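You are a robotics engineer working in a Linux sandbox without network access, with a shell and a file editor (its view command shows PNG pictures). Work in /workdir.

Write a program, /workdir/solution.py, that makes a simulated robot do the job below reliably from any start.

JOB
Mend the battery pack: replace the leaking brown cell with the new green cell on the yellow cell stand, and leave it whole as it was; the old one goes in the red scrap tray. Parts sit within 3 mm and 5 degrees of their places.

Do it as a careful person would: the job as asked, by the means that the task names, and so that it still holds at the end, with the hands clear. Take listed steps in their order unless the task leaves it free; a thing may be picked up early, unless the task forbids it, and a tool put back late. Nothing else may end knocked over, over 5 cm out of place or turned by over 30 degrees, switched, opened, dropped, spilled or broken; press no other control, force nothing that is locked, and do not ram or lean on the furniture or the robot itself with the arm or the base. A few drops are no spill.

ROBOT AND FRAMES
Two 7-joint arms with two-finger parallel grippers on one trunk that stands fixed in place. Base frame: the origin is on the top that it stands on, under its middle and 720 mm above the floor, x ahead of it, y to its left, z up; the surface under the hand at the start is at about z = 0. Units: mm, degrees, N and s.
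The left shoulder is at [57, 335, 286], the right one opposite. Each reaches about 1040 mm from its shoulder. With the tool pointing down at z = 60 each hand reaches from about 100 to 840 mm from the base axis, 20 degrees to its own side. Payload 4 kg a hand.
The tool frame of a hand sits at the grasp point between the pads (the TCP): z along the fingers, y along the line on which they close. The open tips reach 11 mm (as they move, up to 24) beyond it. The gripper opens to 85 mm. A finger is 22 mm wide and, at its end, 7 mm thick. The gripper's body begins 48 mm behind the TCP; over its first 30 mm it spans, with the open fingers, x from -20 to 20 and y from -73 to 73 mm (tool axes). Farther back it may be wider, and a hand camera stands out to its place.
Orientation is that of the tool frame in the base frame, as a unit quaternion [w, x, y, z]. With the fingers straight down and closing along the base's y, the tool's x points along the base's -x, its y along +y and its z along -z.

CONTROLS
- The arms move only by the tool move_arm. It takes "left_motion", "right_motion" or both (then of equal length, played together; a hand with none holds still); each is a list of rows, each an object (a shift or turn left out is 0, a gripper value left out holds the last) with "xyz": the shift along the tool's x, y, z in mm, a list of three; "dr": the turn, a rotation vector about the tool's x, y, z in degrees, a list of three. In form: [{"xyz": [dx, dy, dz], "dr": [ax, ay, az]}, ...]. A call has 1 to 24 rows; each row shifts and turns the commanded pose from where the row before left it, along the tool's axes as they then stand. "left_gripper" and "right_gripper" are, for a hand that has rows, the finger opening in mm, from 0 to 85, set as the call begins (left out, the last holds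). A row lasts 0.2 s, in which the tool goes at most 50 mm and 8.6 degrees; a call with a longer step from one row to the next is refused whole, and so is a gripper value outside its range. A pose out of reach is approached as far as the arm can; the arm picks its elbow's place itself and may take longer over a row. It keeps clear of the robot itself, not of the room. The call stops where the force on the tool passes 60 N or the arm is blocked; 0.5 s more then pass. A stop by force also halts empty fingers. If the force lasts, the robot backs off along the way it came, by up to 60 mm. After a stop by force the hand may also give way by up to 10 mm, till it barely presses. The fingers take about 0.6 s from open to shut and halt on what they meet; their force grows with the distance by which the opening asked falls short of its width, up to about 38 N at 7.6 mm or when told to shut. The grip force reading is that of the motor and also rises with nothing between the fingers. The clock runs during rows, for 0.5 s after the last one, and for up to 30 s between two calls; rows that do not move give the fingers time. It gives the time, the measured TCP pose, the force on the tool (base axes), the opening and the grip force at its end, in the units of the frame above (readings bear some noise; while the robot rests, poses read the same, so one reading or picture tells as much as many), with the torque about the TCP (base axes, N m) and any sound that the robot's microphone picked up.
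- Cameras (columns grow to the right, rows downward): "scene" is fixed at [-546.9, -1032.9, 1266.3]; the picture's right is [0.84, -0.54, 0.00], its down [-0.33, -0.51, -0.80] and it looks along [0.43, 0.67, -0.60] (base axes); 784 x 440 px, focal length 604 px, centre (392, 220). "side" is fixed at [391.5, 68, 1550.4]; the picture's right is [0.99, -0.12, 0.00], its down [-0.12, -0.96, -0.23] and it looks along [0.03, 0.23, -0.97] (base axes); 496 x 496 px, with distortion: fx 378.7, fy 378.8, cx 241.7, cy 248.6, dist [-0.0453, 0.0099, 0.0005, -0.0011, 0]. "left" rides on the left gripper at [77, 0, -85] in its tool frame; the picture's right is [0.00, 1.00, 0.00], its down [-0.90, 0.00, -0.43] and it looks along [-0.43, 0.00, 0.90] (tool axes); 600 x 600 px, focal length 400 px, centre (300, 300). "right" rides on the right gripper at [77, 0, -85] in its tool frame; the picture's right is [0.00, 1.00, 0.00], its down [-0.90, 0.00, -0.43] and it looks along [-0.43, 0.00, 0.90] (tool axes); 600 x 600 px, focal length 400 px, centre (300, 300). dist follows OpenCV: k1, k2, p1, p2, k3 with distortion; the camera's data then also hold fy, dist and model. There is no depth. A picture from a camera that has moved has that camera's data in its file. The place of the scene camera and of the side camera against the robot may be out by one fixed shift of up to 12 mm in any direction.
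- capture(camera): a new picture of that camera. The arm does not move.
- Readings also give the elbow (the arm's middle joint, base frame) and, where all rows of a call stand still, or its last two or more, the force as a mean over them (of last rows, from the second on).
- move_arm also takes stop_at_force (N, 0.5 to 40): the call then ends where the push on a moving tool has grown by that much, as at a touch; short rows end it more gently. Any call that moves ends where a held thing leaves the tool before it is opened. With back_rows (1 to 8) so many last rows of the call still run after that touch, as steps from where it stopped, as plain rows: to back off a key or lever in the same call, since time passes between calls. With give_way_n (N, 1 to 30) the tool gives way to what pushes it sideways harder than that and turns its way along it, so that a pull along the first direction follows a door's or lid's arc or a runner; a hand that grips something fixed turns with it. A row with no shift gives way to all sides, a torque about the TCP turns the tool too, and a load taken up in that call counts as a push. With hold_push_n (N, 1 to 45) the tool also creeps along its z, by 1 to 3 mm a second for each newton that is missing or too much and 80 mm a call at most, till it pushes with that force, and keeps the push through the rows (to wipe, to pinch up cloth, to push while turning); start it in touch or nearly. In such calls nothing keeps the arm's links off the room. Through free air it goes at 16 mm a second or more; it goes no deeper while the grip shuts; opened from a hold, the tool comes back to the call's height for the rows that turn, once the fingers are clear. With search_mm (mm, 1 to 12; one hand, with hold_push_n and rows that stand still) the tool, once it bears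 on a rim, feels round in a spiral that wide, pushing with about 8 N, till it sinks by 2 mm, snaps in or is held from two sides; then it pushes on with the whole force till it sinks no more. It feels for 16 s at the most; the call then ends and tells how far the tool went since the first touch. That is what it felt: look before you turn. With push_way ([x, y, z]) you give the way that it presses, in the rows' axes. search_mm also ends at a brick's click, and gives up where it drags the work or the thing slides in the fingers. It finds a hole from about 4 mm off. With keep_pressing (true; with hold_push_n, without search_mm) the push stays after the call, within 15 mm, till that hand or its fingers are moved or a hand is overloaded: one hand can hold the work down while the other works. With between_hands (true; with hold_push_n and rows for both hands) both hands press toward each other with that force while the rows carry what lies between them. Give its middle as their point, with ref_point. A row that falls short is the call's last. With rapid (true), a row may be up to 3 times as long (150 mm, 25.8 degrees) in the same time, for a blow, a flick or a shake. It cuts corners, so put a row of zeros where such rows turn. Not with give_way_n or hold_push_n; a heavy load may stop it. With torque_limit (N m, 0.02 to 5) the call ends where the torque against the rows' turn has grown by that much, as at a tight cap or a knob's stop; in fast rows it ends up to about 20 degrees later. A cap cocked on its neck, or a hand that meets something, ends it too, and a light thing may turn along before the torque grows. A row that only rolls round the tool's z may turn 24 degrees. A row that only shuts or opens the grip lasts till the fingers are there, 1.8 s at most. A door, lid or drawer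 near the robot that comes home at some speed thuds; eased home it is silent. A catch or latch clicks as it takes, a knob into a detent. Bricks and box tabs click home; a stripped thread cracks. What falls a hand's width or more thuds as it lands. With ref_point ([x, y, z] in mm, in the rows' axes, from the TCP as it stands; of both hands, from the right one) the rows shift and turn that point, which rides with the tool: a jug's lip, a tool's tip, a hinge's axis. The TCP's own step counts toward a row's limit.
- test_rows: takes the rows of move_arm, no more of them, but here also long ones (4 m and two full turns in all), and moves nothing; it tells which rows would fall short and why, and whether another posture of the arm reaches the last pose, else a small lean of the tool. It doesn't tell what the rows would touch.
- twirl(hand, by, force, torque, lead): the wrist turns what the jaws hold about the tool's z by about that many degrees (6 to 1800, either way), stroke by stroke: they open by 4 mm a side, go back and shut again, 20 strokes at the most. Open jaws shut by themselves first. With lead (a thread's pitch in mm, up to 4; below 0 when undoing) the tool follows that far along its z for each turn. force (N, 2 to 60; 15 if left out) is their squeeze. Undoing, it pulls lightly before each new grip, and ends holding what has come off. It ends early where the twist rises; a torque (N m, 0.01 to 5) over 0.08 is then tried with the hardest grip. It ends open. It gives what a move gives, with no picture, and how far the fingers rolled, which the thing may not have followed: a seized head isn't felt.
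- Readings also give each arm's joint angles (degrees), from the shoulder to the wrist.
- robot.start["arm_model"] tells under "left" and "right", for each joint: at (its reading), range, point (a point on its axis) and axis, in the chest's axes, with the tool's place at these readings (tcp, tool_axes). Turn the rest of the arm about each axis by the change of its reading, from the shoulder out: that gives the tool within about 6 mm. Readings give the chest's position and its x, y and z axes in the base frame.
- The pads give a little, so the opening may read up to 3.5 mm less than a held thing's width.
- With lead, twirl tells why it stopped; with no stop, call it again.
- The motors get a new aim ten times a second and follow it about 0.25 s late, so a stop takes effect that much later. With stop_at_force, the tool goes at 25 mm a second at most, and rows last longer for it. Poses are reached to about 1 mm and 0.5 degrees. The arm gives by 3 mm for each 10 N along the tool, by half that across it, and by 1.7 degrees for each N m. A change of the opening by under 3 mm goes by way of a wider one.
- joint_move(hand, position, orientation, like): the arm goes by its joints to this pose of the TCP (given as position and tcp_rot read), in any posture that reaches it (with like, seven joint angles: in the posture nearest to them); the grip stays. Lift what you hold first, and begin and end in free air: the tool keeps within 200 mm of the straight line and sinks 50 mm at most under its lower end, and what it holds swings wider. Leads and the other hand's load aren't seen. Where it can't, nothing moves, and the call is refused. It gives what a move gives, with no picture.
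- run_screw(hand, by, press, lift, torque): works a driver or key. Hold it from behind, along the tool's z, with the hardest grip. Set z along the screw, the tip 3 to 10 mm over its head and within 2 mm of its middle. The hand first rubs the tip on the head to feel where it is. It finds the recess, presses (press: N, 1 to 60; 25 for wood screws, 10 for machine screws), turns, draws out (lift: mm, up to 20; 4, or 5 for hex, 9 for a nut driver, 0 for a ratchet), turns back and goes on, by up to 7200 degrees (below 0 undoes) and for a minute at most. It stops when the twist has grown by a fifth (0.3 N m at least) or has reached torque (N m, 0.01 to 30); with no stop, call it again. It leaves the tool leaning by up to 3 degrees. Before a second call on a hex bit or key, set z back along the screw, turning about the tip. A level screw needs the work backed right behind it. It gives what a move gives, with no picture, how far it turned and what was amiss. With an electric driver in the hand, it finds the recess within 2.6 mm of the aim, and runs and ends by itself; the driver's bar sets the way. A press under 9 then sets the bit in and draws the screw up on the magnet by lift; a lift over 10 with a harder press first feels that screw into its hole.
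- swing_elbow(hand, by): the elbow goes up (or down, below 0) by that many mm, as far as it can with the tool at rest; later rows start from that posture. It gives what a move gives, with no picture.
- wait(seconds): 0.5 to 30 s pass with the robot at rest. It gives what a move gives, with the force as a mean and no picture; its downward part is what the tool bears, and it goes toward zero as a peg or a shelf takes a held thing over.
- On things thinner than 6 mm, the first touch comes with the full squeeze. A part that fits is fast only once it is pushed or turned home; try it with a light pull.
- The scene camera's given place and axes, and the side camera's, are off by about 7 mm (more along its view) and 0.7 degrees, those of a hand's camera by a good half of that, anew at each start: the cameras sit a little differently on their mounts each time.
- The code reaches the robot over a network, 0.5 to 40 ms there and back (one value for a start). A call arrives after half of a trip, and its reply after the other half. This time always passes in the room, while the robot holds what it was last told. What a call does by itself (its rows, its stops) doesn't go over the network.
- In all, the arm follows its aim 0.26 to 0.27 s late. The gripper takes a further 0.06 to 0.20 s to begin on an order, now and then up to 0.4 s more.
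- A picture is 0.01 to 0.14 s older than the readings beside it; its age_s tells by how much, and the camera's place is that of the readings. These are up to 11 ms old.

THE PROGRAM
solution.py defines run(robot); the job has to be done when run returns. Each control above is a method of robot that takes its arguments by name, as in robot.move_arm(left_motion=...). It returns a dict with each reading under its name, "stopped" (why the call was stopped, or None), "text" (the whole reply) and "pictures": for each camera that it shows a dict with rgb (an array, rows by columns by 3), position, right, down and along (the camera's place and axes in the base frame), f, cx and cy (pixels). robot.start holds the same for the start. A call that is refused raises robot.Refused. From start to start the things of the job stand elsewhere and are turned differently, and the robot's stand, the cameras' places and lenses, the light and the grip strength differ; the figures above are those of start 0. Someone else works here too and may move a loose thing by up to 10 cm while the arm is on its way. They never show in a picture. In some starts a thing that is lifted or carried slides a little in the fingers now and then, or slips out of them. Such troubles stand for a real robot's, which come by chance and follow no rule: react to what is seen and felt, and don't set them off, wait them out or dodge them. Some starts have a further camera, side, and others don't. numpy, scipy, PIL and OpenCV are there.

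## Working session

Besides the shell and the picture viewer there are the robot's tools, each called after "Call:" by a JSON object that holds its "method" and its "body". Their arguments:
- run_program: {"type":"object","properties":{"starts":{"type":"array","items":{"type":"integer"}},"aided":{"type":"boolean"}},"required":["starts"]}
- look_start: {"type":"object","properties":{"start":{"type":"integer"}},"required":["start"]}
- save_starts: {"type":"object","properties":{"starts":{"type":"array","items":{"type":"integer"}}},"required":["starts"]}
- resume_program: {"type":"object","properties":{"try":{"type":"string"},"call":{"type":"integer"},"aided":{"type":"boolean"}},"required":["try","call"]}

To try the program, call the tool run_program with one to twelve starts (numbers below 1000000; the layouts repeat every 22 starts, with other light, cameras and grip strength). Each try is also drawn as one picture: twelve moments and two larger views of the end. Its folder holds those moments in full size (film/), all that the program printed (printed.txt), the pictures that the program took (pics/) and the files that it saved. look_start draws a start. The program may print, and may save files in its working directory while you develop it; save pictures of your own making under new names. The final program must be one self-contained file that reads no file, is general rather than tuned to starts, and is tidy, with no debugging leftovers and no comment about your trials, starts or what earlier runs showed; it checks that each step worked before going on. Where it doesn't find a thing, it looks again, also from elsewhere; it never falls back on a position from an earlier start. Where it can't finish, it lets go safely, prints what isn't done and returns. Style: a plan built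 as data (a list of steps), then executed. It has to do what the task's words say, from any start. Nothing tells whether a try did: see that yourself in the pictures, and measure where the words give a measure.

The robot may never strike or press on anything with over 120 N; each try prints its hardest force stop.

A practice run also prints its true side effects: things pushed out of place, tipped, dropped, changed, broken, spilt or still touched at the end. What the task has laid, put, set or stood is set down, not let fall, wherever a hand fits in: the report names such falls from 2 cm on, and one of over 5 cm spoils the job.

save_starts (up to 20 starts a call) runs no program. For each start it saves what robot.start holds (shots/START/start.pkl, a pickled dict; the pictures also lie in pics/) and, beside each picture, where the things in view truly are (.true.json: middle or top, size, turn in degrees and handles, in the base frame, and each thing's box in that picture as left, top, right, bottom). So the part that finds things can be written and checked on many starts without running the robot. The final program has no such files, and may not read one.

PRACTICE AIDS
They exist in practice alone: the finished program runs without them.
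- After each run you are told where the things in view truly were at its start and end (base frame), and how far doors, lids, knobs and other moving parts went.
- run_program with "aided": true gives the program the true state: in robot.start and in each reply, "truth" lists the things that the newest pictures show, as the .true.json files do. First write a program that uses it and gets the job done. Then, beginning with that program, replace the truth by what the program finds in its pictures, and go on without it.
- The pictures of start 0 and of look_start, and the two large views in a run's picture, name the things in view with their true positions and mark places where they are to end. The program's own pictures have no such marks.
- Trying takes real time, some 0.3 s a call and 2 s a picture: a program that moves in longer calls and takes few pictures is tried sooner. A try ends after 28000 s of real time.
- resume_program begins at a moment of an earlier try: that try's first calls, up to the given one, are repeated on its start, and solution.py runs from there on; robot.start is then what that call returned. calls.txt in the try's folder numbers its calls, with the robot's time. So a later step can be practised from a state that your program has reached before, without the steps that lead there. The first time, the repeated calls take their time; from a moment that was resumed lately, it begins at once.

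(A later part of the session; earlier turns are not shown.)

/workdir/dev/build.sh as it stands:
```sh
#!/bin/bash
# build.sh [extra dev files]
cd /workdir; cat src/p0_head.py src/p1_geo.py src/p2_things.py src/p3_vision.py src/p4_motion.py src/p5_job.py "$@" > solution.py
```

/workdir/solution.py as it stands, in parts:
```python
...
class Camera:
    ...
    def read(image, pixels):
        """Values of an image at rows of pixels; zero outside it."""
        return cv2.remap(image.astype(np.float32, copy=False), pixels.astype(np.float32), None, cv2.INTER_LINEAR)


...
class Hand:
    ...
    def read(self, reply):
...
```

```bash
cd /workdir && sed -n 1,330p src/p5*
```

```text
# ---------------------------------------------------------------- grasps and places

HOVER = 45
OVER_PACK = 92


def hung(yaw, lean=0.0, roll=0.0):
    """Fingers down, the camera towards the yaw; the hand leans that way by lean, and to its left by roll."""
    return turn(z=yaw + 180) @ turn(y=-lean) @ turn(x=roll) @ FINGERS_DOWN


def pinch(lean, floor, middle):
    """A leaning tool whose finger tips stay above floor, and whose pads cross the z axis at the height middle."""
    tips = floor + 11 * abs(np.sin(np.radians(lean)))
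    return shift(z=middle) @ hung(0, lean) @ shift(z=(middle - tips) / np.cos(np.radians(lean)) - 24)


def stands(pose):
    return pose[2, 2] > 0.7


def grasps(thing, pose):
    """Ways to take the thing at that pose, as (cost, tool poses); all poses of one way hold it alike."""
    if thing.name == 'cover':
        ways = [(abs(lean) / 5 + abs(x) / 5, [flat(x, 0, yaw) @ pinch(lean, 33, 48)])
                for yaw in (0, 180) for lean in (0, -12, 12, -24, 24, -36) for x in (0, -20, 20, -36, 36)]
    elif thing.name == 'board':
        ways = [(abs(lean) / 2, [turn(z=yaw) @ pinch(lean, 4.5, 10)]) for yaw in (0, 180) for lean in (0, -12, 12, 24)]
    elif abs(pose[2, 2]) > 0.7:
        foot, yaws = UPRIGHT if stands(pose) else END_FOR_END, range(0, 360, 180 if thing.fitted else 20)
        ways = [(abs(lean) / 5, [foot @ turn(z=yaw) @ pinch(lean, 39 - abs(lean) / 6, 55) for yaw in yaws])
                for lean in (0, -13, 13, -25, 25)]
    else:
        level = inv(pose) @ flat(*place(pose, [(0, 0, 42)])[0, :2], yaw_of(pose @ turn(y=-90)), pose[2, 3] - 9)
        ways = [(abs(lean) / 8, [level @ turn(z=yaw) @ pinch(lean, 2, 9)])
                for yaw in (0, 180) for lean in (0, -20, 20, -35, 35, -45, 45, -55, 55)]
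    return [(cost, pose @ np.array(tools)) for cost, tools in ways]


def nose_presses(pack):
    """Poses of a shut hand whose tips just touch the nose of the pack, with their costs."""
    poses, costs = [], []
    for yaw, lean, roll in itertools.product(range(-90, 91, 30), (20, 32, 44, 56), range(0, 360, 45)):
        tool = hung(yaw, lean) @ turn(z=roll)
        corners = place(tool, lattice((-11, -7, 24), (11, 7, 24)))
        lowest = corners[corners[:, 2] < corners[:, 2].min() + 1].mean(0)
        poses.append(pack.pose @ NOSE_TOP @ shift(*-lowest) @ tool)
        costs.append(lean ** 2 / 200 + abs(yaw) / 20)
    return np.array(poses), np.array(costs)


@dataclass
class Places:
    """Poses to one of which a thing is to go, what each costs, and from how high it is lowered."""
    poses: np.ndarray
    costs: np.ndarray = 0.0
    rise: float = HOVER

    def paths(self, hold):
        return descents(self.poses @ inv(hold), self.rise)


def tray_places(tray):
    """Places for a cell on the floor of the tray, the flatter the cheaper."""
    poses, costs = [], []
    for yaw, x, side in itertools.product((0, 20, 40, 140, 160, 180, 200, 220, 320, 340), (0, -9, 9), (0, 180)):
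        spot = tray.pose @ flat(x, 0, yaw, TRAY_FLOOR)
        for tilt in (90, 80, 70, 62):
            poses.append(spot @ shift(x=-CELL_LENGTH / 2) @ turn(y=tilt) @ shift(x=-9) @ turn(z=side))
            costs.append((90 - tilt) / 3 + abs(x) / 4 + 6 * abs(np.sin(np.radians(yaw))))
        poses.append(spot @ turn(z=side / 2))
        costs.append(50 + abs(x) / 4)
    return Places(np.array(poses), np.array(costs))


def seat_places(pack, thing):
    poses = [pack.pose @ thing.seat @ turn(z=yaw) for yaw in ((0, 180) if thing.is_cell else (0,))]
    return Places(np.array(poses), rise=OVER_PACK - thing.seat[2, 3])


# ---------------------------------------------------------------- the bench

BENCH = (-70, -400), (520, 420)
BEYOND_BENCH = [box(UPRIGHT, (-500, -900, 0), (900, -420, 200)), box(UPRIGHT, (-500, 470, 0), (900, 900, 200)),
                box(UPRIGHT, (600, -900, 0), (900, 900, 200)), box(UPRIGHT, (-900, -900, 0), (-180, 900, 900))]
ANY_THING = box(UPRIGHT, (-70, -420, 0), (600, 470, 110))
ANY_LEAFLET = box(UPRIGHT, (280, -250, 0), (600, 470, 280))
LOOKOUTS = [(190, 70, 180), (220, -160, 180), (230, 190, 90), (130, -60, 100), (330, -220, 0)]    # x, y, yaw
RESTS = {'left': (380, 640, 400), 'right': (380, -430, 380)}
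ON_TABLE = np.array([20, 20, 0, 0, 0, 20.0])
NEAR_TABLE = np.array([20, 20, 3, 0, 0, 20.0])
ON_PACK = np.array([5, 5, 3, 2, 2, 5.0])
IN_WELL = np.array([1, 1, 1, 0, 0, 0.0])
MOUNT_SLACK = np.array([3, 3, 5, 0.3, 0.3, 0.3])
GRID = 5


class Bench:
    """The two hands and what is known of the things before them."""

    def __init__(self, robot):
        self.things = make_things()
        self.pack = self.things['pack']
        self.left, self.right = Hand(robot, 'left', self.obstacles), Hand(robot, 'right', self.obstacles)
        self.left.other, self.right.other = self.right, self.left
        self.grid = np.dstack(np.meshgrid(*[np.arange(a, b, GRID) for a, b in zip(*BENCH)], 0.0, indexing='ij'))
        self.bare = np.zeros(self.grid.shape[:2], bool)
        self.set_fitted(self.things['cover'], True)

    def set_fitted(self, thing, fitted):
        thing.fitted, thing.pose = fitted, None
        dress(self.pack, self.things['cover'], self.things['board'])

    def pose_of(self, thing):
        return self.pack.pose @ thing.seat if thing.fitted else thing.pose

    def holder_of(self, thing):
        return next((hand for hand in (self.left, self.right) if hand.load is thing), None)

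    def lost(self):
        return [thing for thing in self.things.values()
                if thing.pose is None and not thing.fitted and not self.holder_of(thing)]

    def obstacles(self):
        """The things that are known, and all the room that a lost one may take up."""
        lost = self.lost()
        solids = [box(thing.pose, *block) for thing in self.things.values() if thing.pose is not None
                  for block in thing.blocks]
        return solids + BEYOND_BENCH + [ANY_THING] * bool(lost) + [ANY_LEAFLET] * (self.things['leaflet'] in lost)

    def rest(self, hand):
        if norm(hand.pose[:3, 3] - RESTS[hand.side]) > 20:
            poses = np.array([shift(*RESTS[hand.side]) @ hung(yaw) for yaw in range(0, 360, 30)])
            hand.approach(poses[:, None], 0, hand.gap, 'its resting place')

    # ---- finding things

    @staticmethod
    def match(thing, view, pose):
        """The thing on the table near that pose; a camera that is not calibrated may see it too high or too low."""
        match = fit([view], thing.patches, pose, shift(*pose[:3, 3]), ON_TABLE if view.calibrated else NEAR_TABLE)
        match.pose[2, 3] = pose[2, 3]
        return match

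    def matches_on_pack(self, thing, view):
        """The part in its seat, or caught above it."""
        if thing.seat is None or self.pack.pose is None or (thing.is_cell and self.things['old cell'].fitted):
            return []
        seat = self.pack.pose @ thing.seat
        if thing.is_cell:
            return [fit([view], thing.patches[-1:], seat, seat, IN_WELL, reaches=(8, 4, 3))]
        return [fit([view], thing.patches, pose, pose, ON_PACK) for pose in (above(seat, z) for z in (0, 10, 25, 40))]

    def search(self, thing, view, least):
        """The best match of the thing, where it should be or else elsewhere, that has at least so many points."""
        matches = [] if thing.pose is None else [self.match(thing, view, thing.pose)]
        if not matches or matches[0].share < 0.8:
            others = [other for other in self.things.values() if other is not thing and other.pose is not None
                      and thing.colours[0] in other.colours]
            usable = view.free & view.paint([lattice((*BENCH[0], 0), (*BENCH[1], 0), 30)])
            usable &= ~view.paint([place(other.pose, other.points(20)) for other in others])
            matches += [self.match(thing, view, pose) for pose in view.guesses(thing, usable)]
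            matches += [match for match in self.matches_on_pack(thing, view) if match.share > 0.6]
        return max((match for match in matches if match.share > 0.45 and match.count >= least), default=None,
                   key=lambda match: match.merit * (1.3 if thing.keeps_heading(match.pose) else 1))

    def sight(self, thing, view, least=14):
        """Brings what is known of the thing up to date. Tells whether the picture shows it."""
        match = self.search(thing, view, least)
        if match:
            thing.pose, thing.last_pose, thing.view = match.pose, match.pose, view
            if thing.seat is not None and self.pack.pose is not None:
                distance, angle = apart(match.pose, self.pack.pose @ thing.seat)
                if distance < 3 and angle < 4:
                    self.set_fitted(thing, True)
        return bool(match)

    def refind(self, thing, view):
        if not self.sight(thing, view, 30):
            thing.pose = None
            raise Trouble(f'the {thing.name} is not where it was')

    def views_of(self, point, distance, yaw, aside=0.0, leans=(0, -12, -25)):
        """Tool poses that show the point in the upper half of the picture, with their costs."""
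        poses, costs = [], []
        for swivel, lean, roll, more in itertools.product((0, -20, 20, -45, 45), leans, (0, -15, 15), (1, 1.25)):
            tool = hung(yaw + swivel, lean, roll)
            seen = place(tool @ self.right.mount, [np.multiply((aside, -0.15, 1), distance * more)])[0]
            poses.append(shift(*(point - seen)) @ tool)
            costs.append(abs(swivel) / 5 + abs(lean + 12) / 6 + abs(roll) / 3 + (more - 1) * 30)
        return np.array(poses), np.array(costs)

    def close_up(self, thing, distance=190, yaw=None, aside=0.0):
        points = place(thing.pose, thing.points(20))
        yaw = yaw_of(self.right.pose) if yaw is None else yaw
        return self.right.look_at(points, *self.views_of(points.mean(0), distance, yaw, aside))

    def lookouts(self):
        """Pictures in which to look for lost things: of the pack if a part may be on it, then from high up."""
        if self.pack.pose is not None and any(thing.seat is not None for thing in self.lost()):
            view = self.close_up(self.pack, 230)
            self.sight(self.pack, view, 60)
            yield view
        for x, y, yaw in LOOKOUTS:
            poses, costs = self.views_of((x, y, 0), 500, yaw)
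            view = self.right.look_at(lattice((x - 100, y - 100, 0), (x + 100, y + 100, 0), 50), poses, costs)
            self.bare |= view.read(view.maps['table'] * view.free, view.project(self.grid)) > 0.5
            yield view

    def survey(self, least=2):
        """Finds all that is lost, with at least so many pictures."""
        self.rest(self.left)
        for count, view in enumerate(self.lookouts(), 1):
            for thing in self.lost():
                self.sight(thing, view)
            if count >= least and not self.lost():
                return
        if [thing.name for thing in self.lost()] != ['stand']:
            raise Trouble('not found: ' + ', '.join(thing.name for thing in self.lost()))
        del self.things['stand']

    def calibrate(self):
        """Finds how the right camera sits on its hand, from pictures of the pack taken all round."""
        pack, hand, views = self.pack, self.right, []
        bearing = np.degrees(np.arctan2(*(pack.pose[:2, 3] - hand.arm.shoulder[:2])[::-1]))
        for distance, yaw, aside in ((260, 90, -0.3), (260, 90, 0.3), (190, 15, 0), (240, -60, 0.3), (240, -60, -0.3)):
            believed = pack.pose
            views.append(self.close_up(pack, distance, bearing + yaw, aside))
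            self.refind(pack, views[-1])
            if len(views) > 1 and apart(believed, pack.pose)[0] > 25:
                raise Trouble('the pack has been moved')
        match = fit(views, pack.patches, pack.pose, pack.pose, ON_TABLE, MOUNT_SLACK, (32, 20, 12, 6, 4, 3))
        if match.share < 0.7:
            raise Trouble('the pictures of the pack do not agree')
        pack.pose, hand.mount, hand.calibrated = match.pose, hand.mount @ match.mount, True
        for thing in self.things.values():
            if thing.view and thing is not pack:
                thing.view.pose, thing.view.calibrated = thing.view.tool @ hand.mount, True
                self.sight(thing, thing.view)

    def check_pack(self, hand):
        """Sees with this hand that the pack is still in its place, which also calibrates the hand's camera roughly."""
        pack, view = self.pack, hand.look()
        seen = self.search(pack, view, 60)
        if not seen or max(np.divide(apart(seen.pose, pack.pose), (5 if hand.calibrated else 15, 4))) > 1:
            pack.pose = None
            raise Trouble('the pack is not where it was')
        if not hand.calibrated:
            view.pose = shift(*(pack.pose - seen.pose)[:3, 3]) @ view.pose
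            fit([view], pack.patches, pack.pose, pack.pose, 0, MOUNT_SLACK * (1, 1, 1, 0.2, 0.2, 0.2), (24, 12, 6, 3))
            hand.mount, hand.calibrated = inv(view.tool) @ view.pose, True

    def inspect_new_cell(self):
        """Sees from close by whether the new cell stands or lies, and which end is its white one."""
        cell, hand = self.things['new cell'], self.right

        def ends_facing(cameras):
            ends = np.array([cell.pose, cell.pose @ END_FOR_END])
            sights = cameras[..., None, :3, 3] - place(ends, [(0, 0, CELL_LENGTH)])[:, 0]
            return ends, (sights * ends[:, :3, 2]).sum(-1) / norm(sights, axis=-1)

        for _ in range(3):
            points = place(cell.pose, cell.points(20))
            choices = [self.views_of(points.mean(0), 190, yaw, leans=(-12, 10, 25)) for yaw in range(0, 360, 90)]
            poses, costs = (np.concatenate(column) for column in zip(*choices))
            view = hand.look_at(points, poses, costs + 200 * (0.5 - ends_facing(poses @ hand.mount)[1].max(1)).clip(0))
            self.refind(cell, view)
            if cell.fitted:
                return
            ends, facing = ends_facing(view.pose)
            if facing.max() > 0.3:
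                end = ends[facing.argmax()]
                plain = view.share_of('green', place(end, drum(4, CELL_LENGTH))) > 0.5
                cell.pose = cell.last_pose = end @ END_FOR_END if plain else end
                return
        raise Trouble('neither end of the new cell can be seen')

    def spot_old_cell(self):
        view = self.close_up(self.pack, 190, yaw_of(self.pack.pose) + 180)
        self.refind(self.pack, view)
        rims = [place(self.pack.pose @ well, drum(8.4, 64.5)) for well in WELLS]
        brown = np.array([view.share_of('brown', rim) - view.share_of('green', rim) for rim in rims])
        if np.sort(brown)[-1] < np.sort(brown)[-2] + 0.3:
            raise Trouble('no single cell looks brown')
        self.things['old cell'].seat = self.things['new cell'].seat = WELLS[brown.argmax()]

    def free_places(self, thing, near):
        """Places on bare table from which the right hand can take the thing again; roomy and near ones are cheap.

        A cell that cannot be stood up at once may be laid where a leaning hand can get at it.
        """
        spots = self.grid[::5, ::5][self.bare[::5, ::5]]
        around = cv2.distanceTransform(np.pad(self.bare, 1).astype(np.uint8), cv2.DIST_L2, 5)[1:-1, 1:-1] * GRID
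        found = []
        for rest, lean, extra in [(UPRIGHT, 0, 0), (LYING, 45, 80)][:1 + thing.is_cell]:
            poses = np.array([shift(*spot) @ pose for spot in spots for pose in turned(rest, 30)])
            points = place(poses, thing.points(25))
            cells = ((points[..., :2] - BENCH[0]) / GRID).round().astype(int).clip(0, np.array(around.shape) - 1)
            room = np.minimum(around[cells[..., 0], cells[..., 1]], nearest(self.obstacles() + TRUNK, points)).min(1)
            costs = extra + (70 - room).clip(0) / 2 + norm(poses[:, :2, 3] - near[:2, 3], axis=1) / 25
            cheapest = np.array([number for number in np.argsort(costs) if room[number] > 20][:240], int)
            tools = np.concatenate([tools for _, tools in grasps(thing, rest)])
            tools = [tool for tool in tools if abs(np.degrees(np.arcsin(tool[:3, 2] @ (-1, 0, 0))) - lean) < 1
                     and abs(tool[1, 1]) > 0.999 and (lean or norm(tool[:2, 3]) < 1)]
            ease = np.full(len(cheapest), -np.inf)
            for tool in tools:
                paths = descents(poses[cheapest] @ inv(rest) @ tool, HOVER)
                scores, numbers, _ = self.right.options(paths, 0, opening(thing), alone=True)
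                np.maximum.at(ease, numbers, scores)
            found += [(poses[number], costs[number] + (60 - score) / 2)
                      for number, score in zip(cheapest, ease) if np.isfinite(score)]
        if not found:
            raise Trouble(f'there is no free place for the {thing.name}')
        return Places(*(np.array(column) for column in zip(*found)))


# ---------------------------------------------------------------- the job

NUDGES = [(0, 0), (0, 0), (1, 0), (-1, 0), (0, 1), (0, -1), (1.8, 0), (-1.8, 0)]    # along and across the pack


class Job(Bench):
    """The steps. Each goes by the state that it finds, so it can be tried again after any trouble."""

    def plan_grasp(self, thing, places, rise):
        """The best grasp from which one of the places can be reached, as a tool pose and a posture above it."""
        hand, gap, pose, best = self.right, opening(thing), self.pose_of(thing), (-np.inf, None, None)
        for cost, tools in grasps(thing, pose):
```

```bash
cd /workdir && sed -n 331,640p src/p5*
```

```text
            score, number, posture = hand.best(descents(tools, rise), cost, gap)
            if score + 60 - np.min(places.costs) > best[0]:
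                hold = held_as(thing, inv(tools[number]) @ pose)
                score += max(hand.options(places.paths(hold), places.costs, gap)[0], default=-np.inf)
                best = max(best, (score, tools[number], posture), key=lambda item: item[0])
        if best[1] is None:
            raise Trouble(f'no grasp takes the {thing.name} to its place')
        return best[1:]

    def take(self, thing, places):
        """Grasps the thing so that it can go to one of the places. Gives the tool pose at which it is lifted clear."""
        hand = self.right
        for _ in range(4):
            believed = self.pose_of(thing)
            rise = max(HOVER, OVER_PACK - believed[2, 3]) if self.on_pack(thing) else HOVER
            tool, posture = self.plan_grasp(thing, places, rise)
            hand.fingers(opening(thing))
            hand.travel(posture)
            self.refind(self.pack if thing.fitted else thing, hand.look())
            pose = self.pose_of(thing)
            if thing.is_cell and not thing.fitted and stands(inv(believed) @ pose):
                pose = pose @ turn(z=-yaw_of(inv(believed) @ pose))
            tool = pose @ inv(believed) @ tool
            if max(apart(hand.pose, above(tool, rise))) < 8:
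                hand.grasp(thing, pose, tool)
                return above(tool, rise)
        raise Trouble(f'the {thing.name} does not stay in its place')

    def pick(self, thing, places):
        clear = self.take(thing, places)
        self.set_fitted(thing, False)
        self.right.line(clear, 4)

    def put(self, hand, places, container=None):
        """Sets the load down at the best of the places, which may be in a container."""
        thing = hand.load
        goal = places.poses[hand.approach(places.paths(hand.hold), places.costs, opening(thing), 'a place to set down')]
        view = hand.look()
        if container:
            believed = container.pose
            self.refind(container, view)
            if max(apart(believed, container.pose)) > 6:
                raise Trouble(f'the {container.name} has been moved')
            goal = container.pose @ inv(believed) @ goal
        down = goal @ inv(hand.hold)
        hand.line(above(down, HOVER))
        if not hand.feel(above(down, 10), 4) and not hand.feel(above(down, -8), 1.5):
            raise Trouble(f'the {thing.name} did not touch down')
        if hand.pose[2, 3] > down[2, 3] + 6:
            raise Trouble(f'the {thing.name} touched something too early')
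        hand.release()
        thing.pose = goal
        hand.line(above(hand.aim, HOVER))

    def on_pack(self, thing):
        return thing.fitted or (not thing.is_cell and thing.pose[2, 3] > 20)

    def in_tray(self, cell):
        middle = place(inv(self.things['tray'].pose) @ cell.pose, [(0, 0, CELL_LENGTH / 2)])[0]
        return abs(middle[0]) < 50 and abs(middle[1]) < 35

    def plan_opening(self):
        """Which hand pulls the cover and which holds the nose down, each with its pose and posture."""
        cover = self.things['cover']
        pull_costs, pulls = (np.array(column) for column in zip(*grasps(cover, self.pose_of(cover))))
        presses, press_costs = nose_presses(self.pack)
        pulls, rise, gap = pulls[:, 0], OVER_PACK - cover.seat[2, 3], opening(cover)
        lifted = box(self.pose_of(cover), (-73, -21, 0), (73, 21, 63 + rise))
        best = (-np.inf, None, None)
        for puller, holder, crossing in ((self.left, self.right, 0), (self.right, self.left, 25)):
            pulling = puller.options(descents(pulls, rise), pull_costs + crossing, gap, alone=True)
            scores, numbers, postures = holder.options(descents(above(presses, 8), 20), press_costs, 0, alone=True)
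            if not len(scores):
                continue
            low = holder.arm.follow(postures, presses[numbers])[0]
            centres, radii = holder.arm.spheres(np.vstack([postures, low]), 0)
            cover_room = (lifted(centres) - radii).min(1)
            for score, number, posture in zip(*pulling):
                if score + scores[0] + 37 < best[0]:
                    break
                q = puller.arm.follow([posture] * 2, descents(pulls[[number]], rise)[0])[0]
                spheres, sizes = puller.arm.spheres(q, gap)
                room = balls(spheres.reshape(-1, 3), np.tile(sizes + sizes.clip(0, 50) / 5, 2))(centres) - radii
                room = np.minimum(room.min(1), cover_room * 2).reshape(2, -1).min(0)
                totals = np.where(room > 5, score + scores + 1.5 * room.clip(0, 25), -np.inf)
                choice = totals.argmax()
                if totals[choice] > best[0]:
                    best = (totals[choice], (puller, pulls[number], posture),
                            (holder, presses[numbers[choice]], postures[choice]))
        if best[1] is None:
            raise Trouble('the hands cannot both get at the pack')
        return best[1:]

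    def pull_cover(self):
        cover = self.things['cover']
        self.rest(self.left)
        self.refind(self.pack, self.close_up(self.pack))
        (puller, pull, pull_posture), (holder, press, press_posture) = self.plan_opening()
        puller.fingers(opening(cover))
        holder.fingers(0)
        for hand in (self.right, self.left):
            hand.travel(pull_posture if hand is puller else press_posture)
        self.check_pack(puller)
        puller.grasp(cover, self.pose_of(cover), pull)
        if not holder.feel(above(press, -8), 2, 5) or holder.pose[2, 3] > press[2, 3] + 5:
            raise Trouble('the holding hand missed the nose')
        holder.rows([{'xyz': [0, 0, 0]}] * 3, hold_push_n=15, push_way=(-holder.pose[2, :3]).tolist(), keep_pressing=True)
        if puller.feel(above(pull, 12), 1, 30) or puller.weight() > 2.5:
            puller.straight(pull, 1)
            raise Trouble('the cover does not come off')
        self.set_fitted(cover, False)
        puller.line(above(pull, OVER_PACK - cover.seat[2, 3]), 4)
        holder.back_off(holder.pose[2, 3] + 35)

    def lower_into_seat(self, thing, seated):
        """Feels the load down to this tool pose; where it catches on a rim, it is tried again a little to the side."""
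        hand = self.right
        height = hand.pose[2, 3] - seated[2, 3]
        for x, y in NUDGES:
            goal = shift(*self.pack.pose[:3, :3] @ (x, y, 0)) @ seated
            hand.line(above(goal, height), 2)
            touched = hand.feel(above(goal, -6))
            snapped, height = 'snap' in hand.reply['text'], hand.pose[2, 3] - seated[2, 3]
            if not touched:
                break
            if snapped or height < 2.5:
                return
            height += 4
        raise Trouble(f'the {thing.name} does not find its seat')

    # ---- the steps of the plan

    def get_ready(self):
        for hand in (self.left, self.right):
            hand.fingers(85)
            hand.line(above(hand.aim, max(0, 380 - hand.aim[2, 3])), 25)

    def set_aside(self, name):
        thing = self.things[name]
        if not self.holder_of(thing) and self.on_pack(thing):
            if name == 'cover' and thing.fitted:
                self.pull_cover()
            else:
                self.pick(thing, self.free_places(thing, self.pack.pose))
        hand = self.holder_of(thing)
        if hand:
            self.rest(hand.other)
            self.put(hand, self.free_places(thing, self.pack.pose))
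        self.rest(self.left)

    def scrap_old_cell(self):
        cell, tray = self.things['old cell'], self.things['tray']
        if not self.right.load and (cell.fitted or not self.in_tray(cell)):
            self.pick(cell, tray_places(tray))
        if self.right.load:
            self.put(self.right, tray_places(tray), tray)
        view = self.close_up(tray)
        self.refind(tray, view)
        cell.pose = None
        self.refind(cell, view)
        if not self.in_tray(cell):
            raise Trouble('the old cell is not in the tray')

    def stand_new_cell(self):
        cell = self.things['new cell']
        for _ in range(4):
            self.inspect_new_cell()
            if cell.fitted or stands(cell.pose):
                return
            places = self.free_places(cell, cell.pose)
            self.pick(cell, places)
            self.put(self.right, places)
        raise Trouble('the new cell does not stand')

    def fit_in(self, name):
        thing, pack, hand = self.things[name], self.pack, self.right
        gap = opening(thing)

        def best_side():
            return hand.best(seat_places(pack, thing).paths(hand.hold), 0, gap)[1]

        if hand.load and (best_side() is None or not stands(hand.pose @ hand.hold)):
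            self.put(hand, self.free_places(thing, hand.pose))
        if not hand.load and not thing.fitted and thing.is_cell:
            self.stand_new_cell()
        if thing.fitted:
            return
        if not hand.load:
            self.pick(thing, seat_places(pack, thing))
        side = best_side()
        if side is None:
            raise Trouble(f'the {name} cannot be brought to its seat')
        hover = seat_places(pack, thing).paths(hand.hold)[side, 0]
        offsets = np.array(list(itertools.product((-30, 0, 30, 60), (-90, -70, -50, 50, 70, 90), (10, 40))))
        poses = np.array([shift(*(turn(z=yaw_of(hover))[:3, :3] @ offset)) @ hover for offset in offsets])
        self.refind(pack, hand.look_at(place(pack.pose, pack.points(15)), poses, norm(offsets, axis=1) / 8))
        path = seat_places(pack, thing).paths(hand.hold)[side]
        hand.approach(path[None], 0, gap, f'the seat of the {name}')
        self.lower_into_seat(thing, path[1])
        hand.release()
        hand.line(above(hand.aim, HOVER))
        view = self.close_up(pack, 210)
        self.sight(thing, view)
        if not thing.fitted:
            raise Trouble(f'the {name} is not in its seat')

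    def secure_cover(self):
        """Presses the cover home; a light pull must then bring the weight of the whole pack."""
        cover, hand = self.things['cover'], self.right
        if not cover.fitted:
            self.fit_in('cover')
        clear = self.take(cover, seat_places(self.pack, cover))
        free = hand.weight()
        hand.feel(above(hand.aim, -8), 1, 10)
        pressed = hand.aim
        hand.line(above(pressed, 5), 1)
        weight = hand.weight()
        hand.feel(above(pressed, -2), 1)
        hand.release()
        hand.line(clear)
        print('   pull test', free, weight)
        if weight < 2:
            raise Trouble('the cover has not caught')

    def withdraw(self):
        self.rest(self.left)
        self.rest(self.right)

    # ---- after trouble

    def recover(self):
        """Frees the hands, and finds what has been lost."""
        for hand in (self.left, self.right):
            hand.shunned += [hand.goal] * (hand.goal is not None)
            if hand.load and hand.load.fitted:
                hand.release()
        for hand in (self.left, self.right, self.left):
            hand.back_off(200)
        if self.lost():
            self.survey(1)

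    def let_go(self):
        """Sets down what is still held, and takes the hands away."""
        for hand in (self.left, self.right):
            if hand.load:
                try:
                    self.put(hand, self.free_places(hand.load, hand.pose))
                except Trouble:
                    hand.straight(above(hand.aim, -hand.aim[2, 3]), 4, stop_at_force=TOUCH)
                    hand.release()
            hand.back_off(200)
        self.withdraw()


PLAN = [
    ('raise the hands', Job.get_ready),
    ('find the things on the bench', Job.survey),
    ('calibrate the hand camera', Job.calibrate),
    ('look at the new cell', Job.inspect_new_cell),
    ('take the cover off', Job.set_aside, 'cover'),
    ('take the contact board off', Job.set_aside, 'board'),
    ('find the leaking cell', Job.spot_old_cell),
    ('put the leaking cell in the scrap tray', Job.scrap_old_cell),
    ('fit the new cell', Job.fit_in, 'new cell'),
    ('fit the contact board', Job.fit_in, 'board'),
    ('fit the cover', Job.fit_in, 'cover'),
    ('press the cover home and try it', Job.secure_cover),
    ('take the hands away', Job.withdraw),
]
TRIES = 6


def attempt(job, title, step, *arguments):
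    """Does one step, again and again if need be. Tells whether it worked."""
    job.left.shunned, job.right.shunned = [], []
    for tried in range(TRIES):
        try:
            if tried:
                job.recover()
            step(job, *arguments)
            return True
        except Trouble as trouble:
            print(f'{title}: {trouble}')
    return False


def run(robot):
    job = Job(robot)
    for number, step in enumerate(PLAN):
        if not attempt(job, *step):
            try:
                job.let_go()
            except Trouble as trouble:
                print(f'let go: {trouble}')
            print('Not done: ' + '; '.join(title for title, *_ in PLAN[number:]))
            return
    print('The pack is mended.')
```

```bash
cd /workdir && cat dev/dbg.py dev/fake.py dev/w.py dev/ed.py
```

```text
# ======== development only
import pickle, builtins
np.set_printoptions(precision=1, suppress=True, linewidth=200)
_LOG = open('log.txt', 'w')
def print(*a):
    builtins.print(*a, file=_LOG, flush=True)
    if not str(a[0]).startswith((' ', '==')): builtins.print(*a)
_N = {'pack': 'battery pack case', 'cover': 'pack cover', 'board': 'blue contact board', 'tray': 'red scrap tray',
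      'stand': 'yellow cell stand', 'leaflet': 'leaflet', 'new cell': 'green cell', 'old cell': 'brown'}
_C = {'pack': (17.5, 0, 39), 'cover': (0, 0, 31), 'board': (0, 0, 7), 'tray': (0, 0, 3), 'stand': (0, 0, 10),
      'leaflet': (24, 0, 162.5), 'new cell': (0, 0, 32.5), 'old cell': (0, 0, 32.5)}
_S = dict(n=0, truth=None, t=0, calls=0)
def _ps(T): return np.r_[T[:3, 3], turn_of(T)]
def _err(thing, pose):
    c = place(pose, [_C[thing.name]])[0]; tilt = np.degrees(np.arccos(np.clip(pose[2, 2], -1, 1)))
    ts = [t for t in _S['truth'] or [] if _N[thing.name] in t['name'] and ('centre' in t or 'top' in t)]
    if not ts: return f'{c} yaw {yaw_of(pose):.1f} tilt {tilt:.1f}'
    t = min(ts, key=lambda t: norm(np.array(t.get('centre', t.get('top'))) - c))
    return f"{c} err {c - t.get('centre', t.get('top'))} yaw {yaw_of(pose):.1f}/{t.get('yaw')} tilt {tilt:.1f}/{t.get('tilt')}"
class _Spy:
    def __init__(s, robot): s.robot = robot
    def __getattr__(s, k): return getattr(s.robot, k)
    def capture(s, camera):
        r = s.robot.capture(camera=camera); _S['truth'] = r.get('truth'); _S['n'] += 1; _S['calls'] += 1; job = _S['job']; h = getattr(job, camera)
        pickle.dump(dict(picture=r['pictures'][camera], tool=h.pose, mount=h.mount, gap=h.gap, truth=r.get('truth'), side=camera, load=h.load and h.load.name, hold=h.hold,
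                         calibrated=h.calibrated, poses={k: t.pose for k, t in job.things.items()}, last={k: t.last_pose for k, t in job.things.items()},
                         fitted={k: t.fitted for k, t in job.things.items()}, seat=job.things['old cell'].seat, time=_S['t']), open(f"look_{_S['n']:02d}.pkl", 'wb'))
        return r
_look = Hand.look
def look(self):
    h0 = self.hold; view = _look(self)
    if self.load:
        v = View(dict(self.picture, rgb=view.rgb), self.pose, self.mount, self.gap); m = fit([v], self.load.patches, self.pose @ self.hold, self.pose, IN_FINGERS)
        print(f"  #{_S['n']} held {self.load.name} {m.share:.2f} n{m.count} d", _ps(self.hold @ inv(h0)), _err(self.load, self.pose @ self.hold))
    return view
Hand.look = look
_search = Bench.search
def search(self, thing, view, least):
    m = _search(self, thing, view, least)
    print(f"  #{_S['n']} {thing.name}", f'{m.share:.2f} n{m.count} ' + _err(thing, m.pose) if m else 'NOT SEEN'); return m
Bench.search = search
_call = Hand.call
def call(self, control, **k):
    _S['calls'] += 1
    try: _call(self, control, **k)
    finally:
        L = self.reply; _S['t'] = L['time']
        extra = [l[:130] for l in L['text'].split('\n') if l.startswith(('heard', 'out of', 'warn')) or 'reach' in l]
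        if L['stopped'] or extra:
            print(f"   t{L['time']:.0f} c{_S['calls']} {self.side} {self.pose[:3, 3]} F{self.force} gap {self.gap}", ('touch' if 'as was asked' in L['stopped'] else L['stopped'][:200]) if L['stopped'] else '', *extra)
Hand.call = call
_grasp = Hand.grasp
def grasp(self, thing, *a):
    _grasp(self, thing, *a); print(f'   grasp {self.side} {thing.name} gap {self.gap} tcp {self.pose[:3, 3]} lean {np.degrees(np.arccos(min(1, -self.pose[2, 2]))):.0f} F{self.force}')
Hand.grasp = grasp
_lis = Job.lower_into_seat
def lis(self, thing, seated):
    print(f'   seat {seated[:3, 3]}'); _lis(self, thing, seated)
Job.lower_into_seat = lis
_init = Bench.__init__
def init(self, robot): _S['job'] = self; _init(self, _Spy(robot))
Bench.__init__ = init
def _wrap(title, step):
    def f(job, *a):
        print(f"== {title} t{_S['t']:.0f} c{_S['calls']}"); ms = [h.mount for h in (job.left, job.right)]; step(job, *a)
        for m, h in zip(ms, (job.left, job.right)):
            if h.mount is not m: print('  mount', h.side, _ps(inv(m) @ h.mount).round(2).tolist(), _err(job.pack, job.pack.pose))
    return f
PLAN = [(t, _wrap(t, s), *a) for t, s, *a in PLAN]
import os
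os.environ['OMP_NUM_THREADS']='1'; os.environ['OPENBLAS_NUM_THREADS']='1'
import pickle,json,glob,sys,time
exec(''.join(open(f'/workdir/src/{f}').read() for f in sorted(os.listdir('/workdir/src')) if f.endswith('.py')))
np.set_printoptions(precision=0,suppress=True,linewidth=200)
FLIP=int(os.environ.get('FLIP',0))
def layout(i):
    T={}
    for f in glob.glob(f'/workdir/shots/{i}/pics/*.true.json'):
        for t in json.load(open(f))['things']: T[t['name']]=t
    c=lambda n:(T[n].get('centre') or T[n]['top'])[:2]
    P={'pack':flat(*c('pack cover'),T['battery pack case']['yaw']),'tray':flat(*c('red scrap tray'),T['red scrap tray']['yaw'])}
    P['stand']=flat(*c('yellow cell stand'),T['yellow cell stand']['yaw']) if 'yellow cell stand' in T else flat(180,-125,0)
    P['leaflet']=flat(*c('leaflet'),T['leaflet']['yaw']+90)@shift(x=-95.5)@turn(y=28.8)
    g=T['green cell']; P['new cell']=flat(*c('green cell'),{2:-63,12:162}.get(i,0)+FLIP)@(LYING if g['tilt']>45 else np.eye(4))
    return P
class Fake:
    class Refused(Exception): pass
    def __init__(s,i):
        s.start=pickle.load(open(f'/workdir/shots/{i}/start.pkl','rb')); s.arm={h:Arm(s.start,h) for h in('left','right')}
        s.q={h:np.array(s.start[h+'_joint angles']) for h in s.arm}; s.gap=dict(left=85,right=85); s.t=0; s.calls=0; s.pics=0; s.want=None; s.hops=0
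    def pose(s,h): return s.arm[h].forward(s.q[h][None])[0][0]
    def reply(s,stopped=None):
        r=dict(stopped=stopped,text='heard: pop snap',time=s.t); s.calls+=1
        for h in s.arm:
            T=s.pose(h); x,y,z,w=Rotation.from_matrix(T[:3,:3]).as_quat()
            r.update({h+'_position':T[:3,3],h+'_tcp_rot':[w,x,y,z],h+'_joint angles':s.q[h],h+'_finger_gap':s.gap[h],h+'_ft_force':[0,0,0]})
        return r
    def joint_move(s,hand,position,orientation,like):
        s.t+=.7+np.abs(np.array(like)-s.q[hand]).max()/20; s.q[hand]=np.array(like); s.hops+=1; return s.reply()
    def move_arm(s,**k):
        h='left' if 'left_motion' in k else 'right'; T=s.pose(h)
        if h+'_gripper' in k: s.gap[h]=k[h+'_gripper'] or s.want or 0
        for r in k[h+'_motion']:
            T=T@shift(*r['xyz'])@turn(*r.get('dr',(0,0,0))); s.q[h]=s.arm[h].follow(s.q[h][None],T[None])[0][0]; s.t+=.2
        s.t+=.5
        if s.arm[h].room(s.q[h])<0: print('LIMIT',h,s.q[h])
        return s.reply()
def harness(i,verbose=False,upto=None,change=None):
    R=Fake(i); P=layout(i); log=[]
    if change: change(P)
    job=Job(R); well=WELLS[int(os.environ.get('WELL',3))]
    class FV(Camera):
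        def __init__(s,*a):
            super().__init__(*a); s.calibrated=True
            s.maps={'table':~s.paint([place(p,job.things[n].points(30)) for n,p in P.items()]+[drum(55,0,286,x=60)+(0,y,0) for y in(-330,330)]+[lattice((-200,-900,0),(900,-372,0),50)])}
        def share_of(s,colour,pts):
            if sys._getframe(1).f_code.co_name=='inspect_new_cell': return float(norm(pts.mean(0)-P['new cell'][:3,3])<20)
            return float((norm((pts.mean(0)-(P['pack']@well)[:3,3])[:2])<5)==(colour=='brown'))
    def look(s): R.pics+=1; return FV(s.picture,s.pose,s.mount,s.gap)
    Hand.look=look
    Bench.search=lambda s,thing,view,least:Match(P[thing.name].copy(),np.eye(4),1,100)
    globals()['fit']=lambda views,patches,pose,*a,**k:Match(pose,np.eye(4),1,100)
    def feel(s,goal,step=2,force=3.5):
        fn=sys._getframe(1).f_code.co_name
        up=8 if (fn=='put' and step<2) or (fn=='pull_cover' and force==5) or force==10 else 6 if fn=='lower_into_seat' else 0
        s.line(above(goal,up),step); return up>0
    Hand.feel=feel; Hand.weight=lambda s:5*(sys._getframe(1).f_code.co_name=='secure_cover')
    if not hasattr(Hand,'_grasp'): Hand._grasp=Hand.grasp; Hand._release=Hand.release; Job._po=Job.plan_opening
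    def lean(T): return round(np.degrees(np.arccos(np.clip(-T[2,2],-1,1))))
    def grasp(s,t,*a):
        R.want=t.width; Hand._grasp(s,t,*a); R.want=None; P.pop(t.name,None); log.append(f"{s.side[0]}^{t.name.split()[0]}:{lean(s.pose)}")
    def release(s):
        t=s.load; Hand._release(s); p=P[t.name]=t.last_pose; log.append(f"v{p[0,3]:.0f},{p[1,3]:.0f}l{lean(s.pose)}t{180-lean(p)}")
    def po(s):
        a,b=Job._po(s); log.append(f'hold{lean(b[1])}'); return a,b
    Hand.grasp=grasp; Hand.release=release; Job.plan_opening=po
    globals()['print']=lambda *a:log.append('!!'+str(a[0])) if not str(a[0]).startswith(' ') else None
    import builtins; t0=time.time()
    for st in PLAN[:upto]:
        t=time.time(); tt=R.t
        if not attempt(job,*st): log.append('FAILED'); break
        if verbose: builtins.print(f'{st[0]}: cpu {time.time()-t:.1f} sim {R.t-tt:.0f}')
    builtins.print(i,f'cpu{time.time()-t0:.0f} sim{R.t:.0f} c{R.calls} p{R.pics}',' '.join(log),flush=True); return job
if __name__=='__main__':
    for i in sys.argv[1:]: harness(int(i),len(sys.argv)==2)
import os
os.environ['OMP_NUM_THREADS']='1'; os.environ['OPENBLAS_NUM_THREADS']='1'
import pickle,json,glob,sys,time
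exec(''.join(open(f'/workdir/src/{f}').read() for f in sorted(os.listdir('/workdir/src')) if f.endswith('.py')))
from PIL import Image
from scipy.optimize import least_squares
np.set_printoptions(precision=1,suppress=True,linewidth=200)
_v=open('/workdir/dev/v.py').read(); exec(_v[_v.index('def overlay'):]); exec(_v[_v.index('NOM='):_v.index('def load')])
def look(run,n,mount=None):
    d=glob.glob(f'/workdir/runs/{run:03d}_*')[0]; p=pickle.load(open(f'{d}/look_{n:02d}.pkl','rb'))
    v=View(p['picture'],p['tool'],p['mount'] if mount is None else mount,p['gap']); v.d=p; return v
def lk(d,n,mount=None):
    p=pickle.load(open(f'/workdir/runs/{d}/look_{n:02d}.pkl','rb'))
    v=View(p['picture'],p['tool'],p['mount'] if mount is None else mount,p['gap']); v.d=p; return v
def sub(f,a,b):
    f='/workdir/'+f; s=open(f).read(); assert s.count(a)==1,(f,a,s.count(a)); open(f,'w').write(s.replace(a,b))
def between(f,a,b,new):
    f='/workdir/'+f; s=open(f).read(); assert s.count(a)==1,(f,a,s.count(a)); i=s.index(a); j=s.index(b,i) if b else len(s); open(f,'w').write(s[:i]+new+s[j:])
P1,P2,P3,P4,P5='src/p1_geo.py','src/p2_things.py','src/p3_vision.py','src/p4_motion.py','src/p5_job.py'
```

```bash
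cd /workdir && dev/build.sh dev/dbg.py && python -c "import ast;ast.parse(open('solution.py').read())" && (nohup python dev/fake.py 10 1 13 4 6 2 0 3 5 7 8 > dev/f1.txt 2>&1 &) ; (nohup python dev/fake.py 9 11 14 15 16 17 18 19 20 21 12 > dev/f2.txt 2>&1 &); sleep 420; cat dev/f1.txt dev/f2.txt
```

```text
10 cpu22 sim310 c156 p29 hold32 !!take the cover off: the left arm finds no clear way hold56 l^cover:36 v330,-225l36t0 r^board:0 v180,125l0t0 r^old:13 v36,-198l49t62 r^new:0 v112,174l0t0 r^board:12 v126,192l12t0 r^cover:0 v126,192l0t0 r^cover:0 v126,192l0t0
1 cpu18 sim314 c162 p32 hold56 l^cover:0 v330,-250l0t0 r^board:0 v80,175l0t0 r^old:25 v36,-198l37t62 r^new:0 v124,10l0t0 !!fit the new cell: the new cell is not in its seat r^new:0 v124,10l0t0 r^board:0 v132,31l0t0 r^cover:0 v132,31l0t0 r^cover:0 v132,31l0t0
13 cpu20 sim276 c144 p28 hold56 l^cover:0 v355,-200l0t0 r^board:0 v105,175l0t0 r^old:13 v36,-198l49t62 r^new:0 v147,22l0t0 r^board:0 v161,41l0t0 r^cover:0 v161,41l0t0 r^cover:0 v161,41l0t0
4 cpu28 sim354 c154 p31 hold56 l^cover:36 v355,-175l36t0 r^board:12 v55,125l12t0 r^old:25 v119,-28l37t62 r^new:13 v121,211l13t0 !!fit the new cell: the new cell is not in its seat r^new:13 !!fit the new cell: the right arm finds no clear way v121,211l13t0 !!fit the new cell: the new cell is not in its seat r^new:13 !!fit the new cell: the right arm finds no clear way v121,211l13t0 !!fit the new cell: the new cell is not in its seat r^new:13 !!fit the new cell: the right arm finds no clear way FAILED
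6 cpu27 sim387 c186 p36 hold56 l^cover:36 v255,325l36t0 r^board:0 v255,175l0t0 r^old:25 v132,34l37t62 r^new:13 v117,194l13t0 !!fit the new cell: the new cell is not in its seat r^new:0 !!fit the new cell: the right arm finds no clear way v117,194l0t0 !!fit the new cell: the new cell is not in its seat r^new:13 !!fit the new cell: the right arm finds no clear way v117,194l13t0 r^board:0 v95,202l0t0 r^cover:0 v95,202l0t0 r^cover:0 v95,202l0t0
2 cpu36 sim430 c205 p39 hold32 l^cover:12 v380,-225l12t0 r^board:0 v205,275l0t0 r^old:13 v36,-198l49t62 r^new:35 v155,-25l55t0 r^new:0 v175,109l0t0 !!fit the new cell: the new cell is not in its seat r^new:0 !!fit the new cell: the right arm finds no clear way v175,109l0t0 !!fit the new cell: the new cell is not in its seat r^new:0 !!fit the new cell: the right arm finds no clear way v175,109l0t0 r^board:0 v159,125l0t0 r^cover:0 v159,125l0t0 r^cover:0 v159,125l0t0
0 cpu19 sim265 c145 p28 hold56 l^cover:0 v305,-200l0t0 r^board:0 v80,150l0t0 r^old:13 v36,-207l49t62 r^new:0 v149,43l0t0 r^board:0 v155,65l0t0 r^cover:0 v155,65l0t0 r^cover:0 v155,65l0t0
3 cpu22 sim268 c147 p28 hold32 l^cover:24 v330,-225l24t0 r^board:0 v55,150l0t0 r^old:13 v36,-198l49t62 r^new:0 v175,164l0t0 r^board:0 v174,187l0t0 r^cover:0 v174,187l0t0 r^cover:0 v174,187l0t0
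5 cpu17 sim275 c143 p28 hold44 l^cover:0 v305,-200l0t0 r^board:12 v230,50l12t0 r^old:25 v36,-198l37t62 r^new:25 v122,38l25t0 r^board:0 v121,61l0t0 r^cover:0 v121,61l0t0 r^cover:0 v121,61l0t0
7 cpu27 sim316 c165 p32 hold44 l^cover:12 v355,-125l12t0 r^board:0 v55,150l0t0 r^old:13 v36,-198l49t62 r^new:25 v187,120l25t0 !!fit the new cell: the new cell is not in its seat r^new:0 !!fit the new cell: the right arm finds no clear way v187,120l0t0 r^board:0 v190,143l0t0 r^cover:0 v190,143l0t0 r^cover:0 v190,143l0t0
8 cpu30 sim381 c191 p36 hold32 l^cover:0 v330,-250l0t0 r^board:0 v230,225l0t0 r^old:13 v36,-198l49t62 r^new:13 v148,56l13t0 !!fit the new cell: the new cell is not in its seat r^new:0 !!fit the new cell: the right arm finds no clear way v148,56l0t0 !!fit the new cell: the new cell is not in its seat r^new:0 !!fit the new cell: the right arm finds no clear way v148,56l0t0 r^board:0 v132,72l0t0 r^cover:12 v132,72l12t0 r^cover:0 v132,72l0t0
9 cpu27 sim373 c183 p36 hold32 l^cover:12 v330,-250l12t0 r^board:0 v130,75l0t0 r^old:13 v36,-198l49t62 r^new:0 v170,155l0t0 !!fit the new cell: the new cell is not in its seat r^new:0 !!fit the new cell: the right arm finds no clear way v170,155l0t0 !!fit the new cell: the new cell is not in its seat r^new:0 !!fit the new cell: the right arm finds no clear way v170,155l0t0 r^board:0 v152,170l0t0 r^cover:0 v152,170l0t0 r^cover:0 v152,170l0t0
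11 cpu16 sim283 c142 p28 hold44 l^cover:0 v330,-225l0t0 r^board:0 v155,225l0t0 r^old:13 v36,-198l49t62 r^new:0 v197,35l0t0 r^board:0 v201,58l0t0 r^cover:0 v201,58l0t0 r^cover:0 v201,58l0t0
14 cpu24 sim343 c173 p32 hold44 l^cover:12 v355,-200l12t0 r^board:0 v5,175l0t0 r^old:13 v36,-198l49t62 r^new:13 v113,89l13t0 !!fit the new cell: the new cell is not in its seat r^new:0 !!fit the new cell: the right arm finds no clear way v113,89l0t0 r^board:0 v108,111l0t0 r^cover:0 v108,111l0t0 r^cover:0 v108,111l0t0
15 cpu27 sim374 c183 p36 hold32 l^cover:24 v330,-225l24t0 r^board:0 v55,150l0t0 r^old:13 v36,-198l49t62 r^new:0 v173,191l0t0 !!fit the new cell: the new cell is not in its seat r^new:0 !!fit the new cell: the right arm finds no clear way v173,191l0t0 !!fit the new cell: the new cell is not in its seat r^new:13 !!fit the new cell: the right arm finds no clear way v173,191l13t0 r^board:0 v154,204l0t0 r^cover:0 v154,204l0t0 r^cover:0 v154,204l0t0
16 cpu21 sim281 c147 p28 hold32 l^cover:24 !!take the cover off: the right arm finds no clear way !!take the cover off: the right arm finds no clear way v180,25l24t0 r^board:0 v355,-125l0t0 r^old:13 v36,-198l49t62 r^new:0 v95,158l0t0 r^board:0 v118,160l0t0 r^cover:0 v118,160l0t0 r^cover:0 v118,160l0t0
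17 cpu23 sim278 c148 p28 hold44 l^cover:24 v355,-200l24t0 r^board:0 v205,100l0t0 r^old:13 v36,-198l49t62 r^new:0 v125,152l0t0 r^board:0 v132,174l0t0 r^cover:0 v132,174l0t0 r^cover:0 v132,174l0t0
18 cpu20 sim296 c152 p28 hold44 l^cover:0 v355,-200l0t0 r^board:0 v180,175l0t0 r^old:0 v36,-198l62t62 r^new:25 v140,27l25t0 r^board:12 v126,46l12t0 r^cover:0 v126,46l0t0 r^cover:0 v126,46l0t0
19 cpu26 sim374 c185 p36 hold44 l^cover:0 v330,-225l0t0 r^board:0 v80,175l0t0 r^old:13 v36,-198l49t62 r^new:0 v200,29l0t0 !!fit the new cell: the new cell is not in its seat r^new:0 !!fit the new cell: the right arm finds no clear way v200,29l0t0 !!fit the new cell: the new cell is not in its seat r^new:0 !!fit the new cell: the right arm finds no clear way v200,29l0t0 r^board:0 v202,52l0t0 r^cover:0 v202,52l0t0 r^cover:0 v202,52l0t0
20 cpu19 sim268 c147 p28 hold44 l^cover:12 v330,-250l12t0 r^board:0 v30,150l0t0 r^old:13 v36,-198l49t62 r^new:0 v144,120l0t0 r^board:0 v141,143l0t0 r^cover:0 v141,143l0t0 r^cover:0 v141,143l0t0
21 cpu25 sim281 c148 p28 hold32 l^cover:12 v355,-150l12t0 r^board:0 v55,150l0t0 r^old:13 v36,-198l49t62 r^new:13 v196,166l13t0 r^board:0 v198,189l0t0 r^cover:0 v198,189l0t0 r^cover:0 v198,189l0t0
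12 cpu30 sim359 c184 p34 hold32 l^cover:12 v330,-200l12t0 r^board:0 v30,150l0t0 r^old:13 v36,-198l49t62 r^new:35 v208,-241l35t90 r^new:45 v330,-300l45t0 r^new:0 v152,105l0t0 r^board:0 v145,127l0t0 r^cover:0 v145,127l0t0 r^cover:0 v145,127l0t0
```

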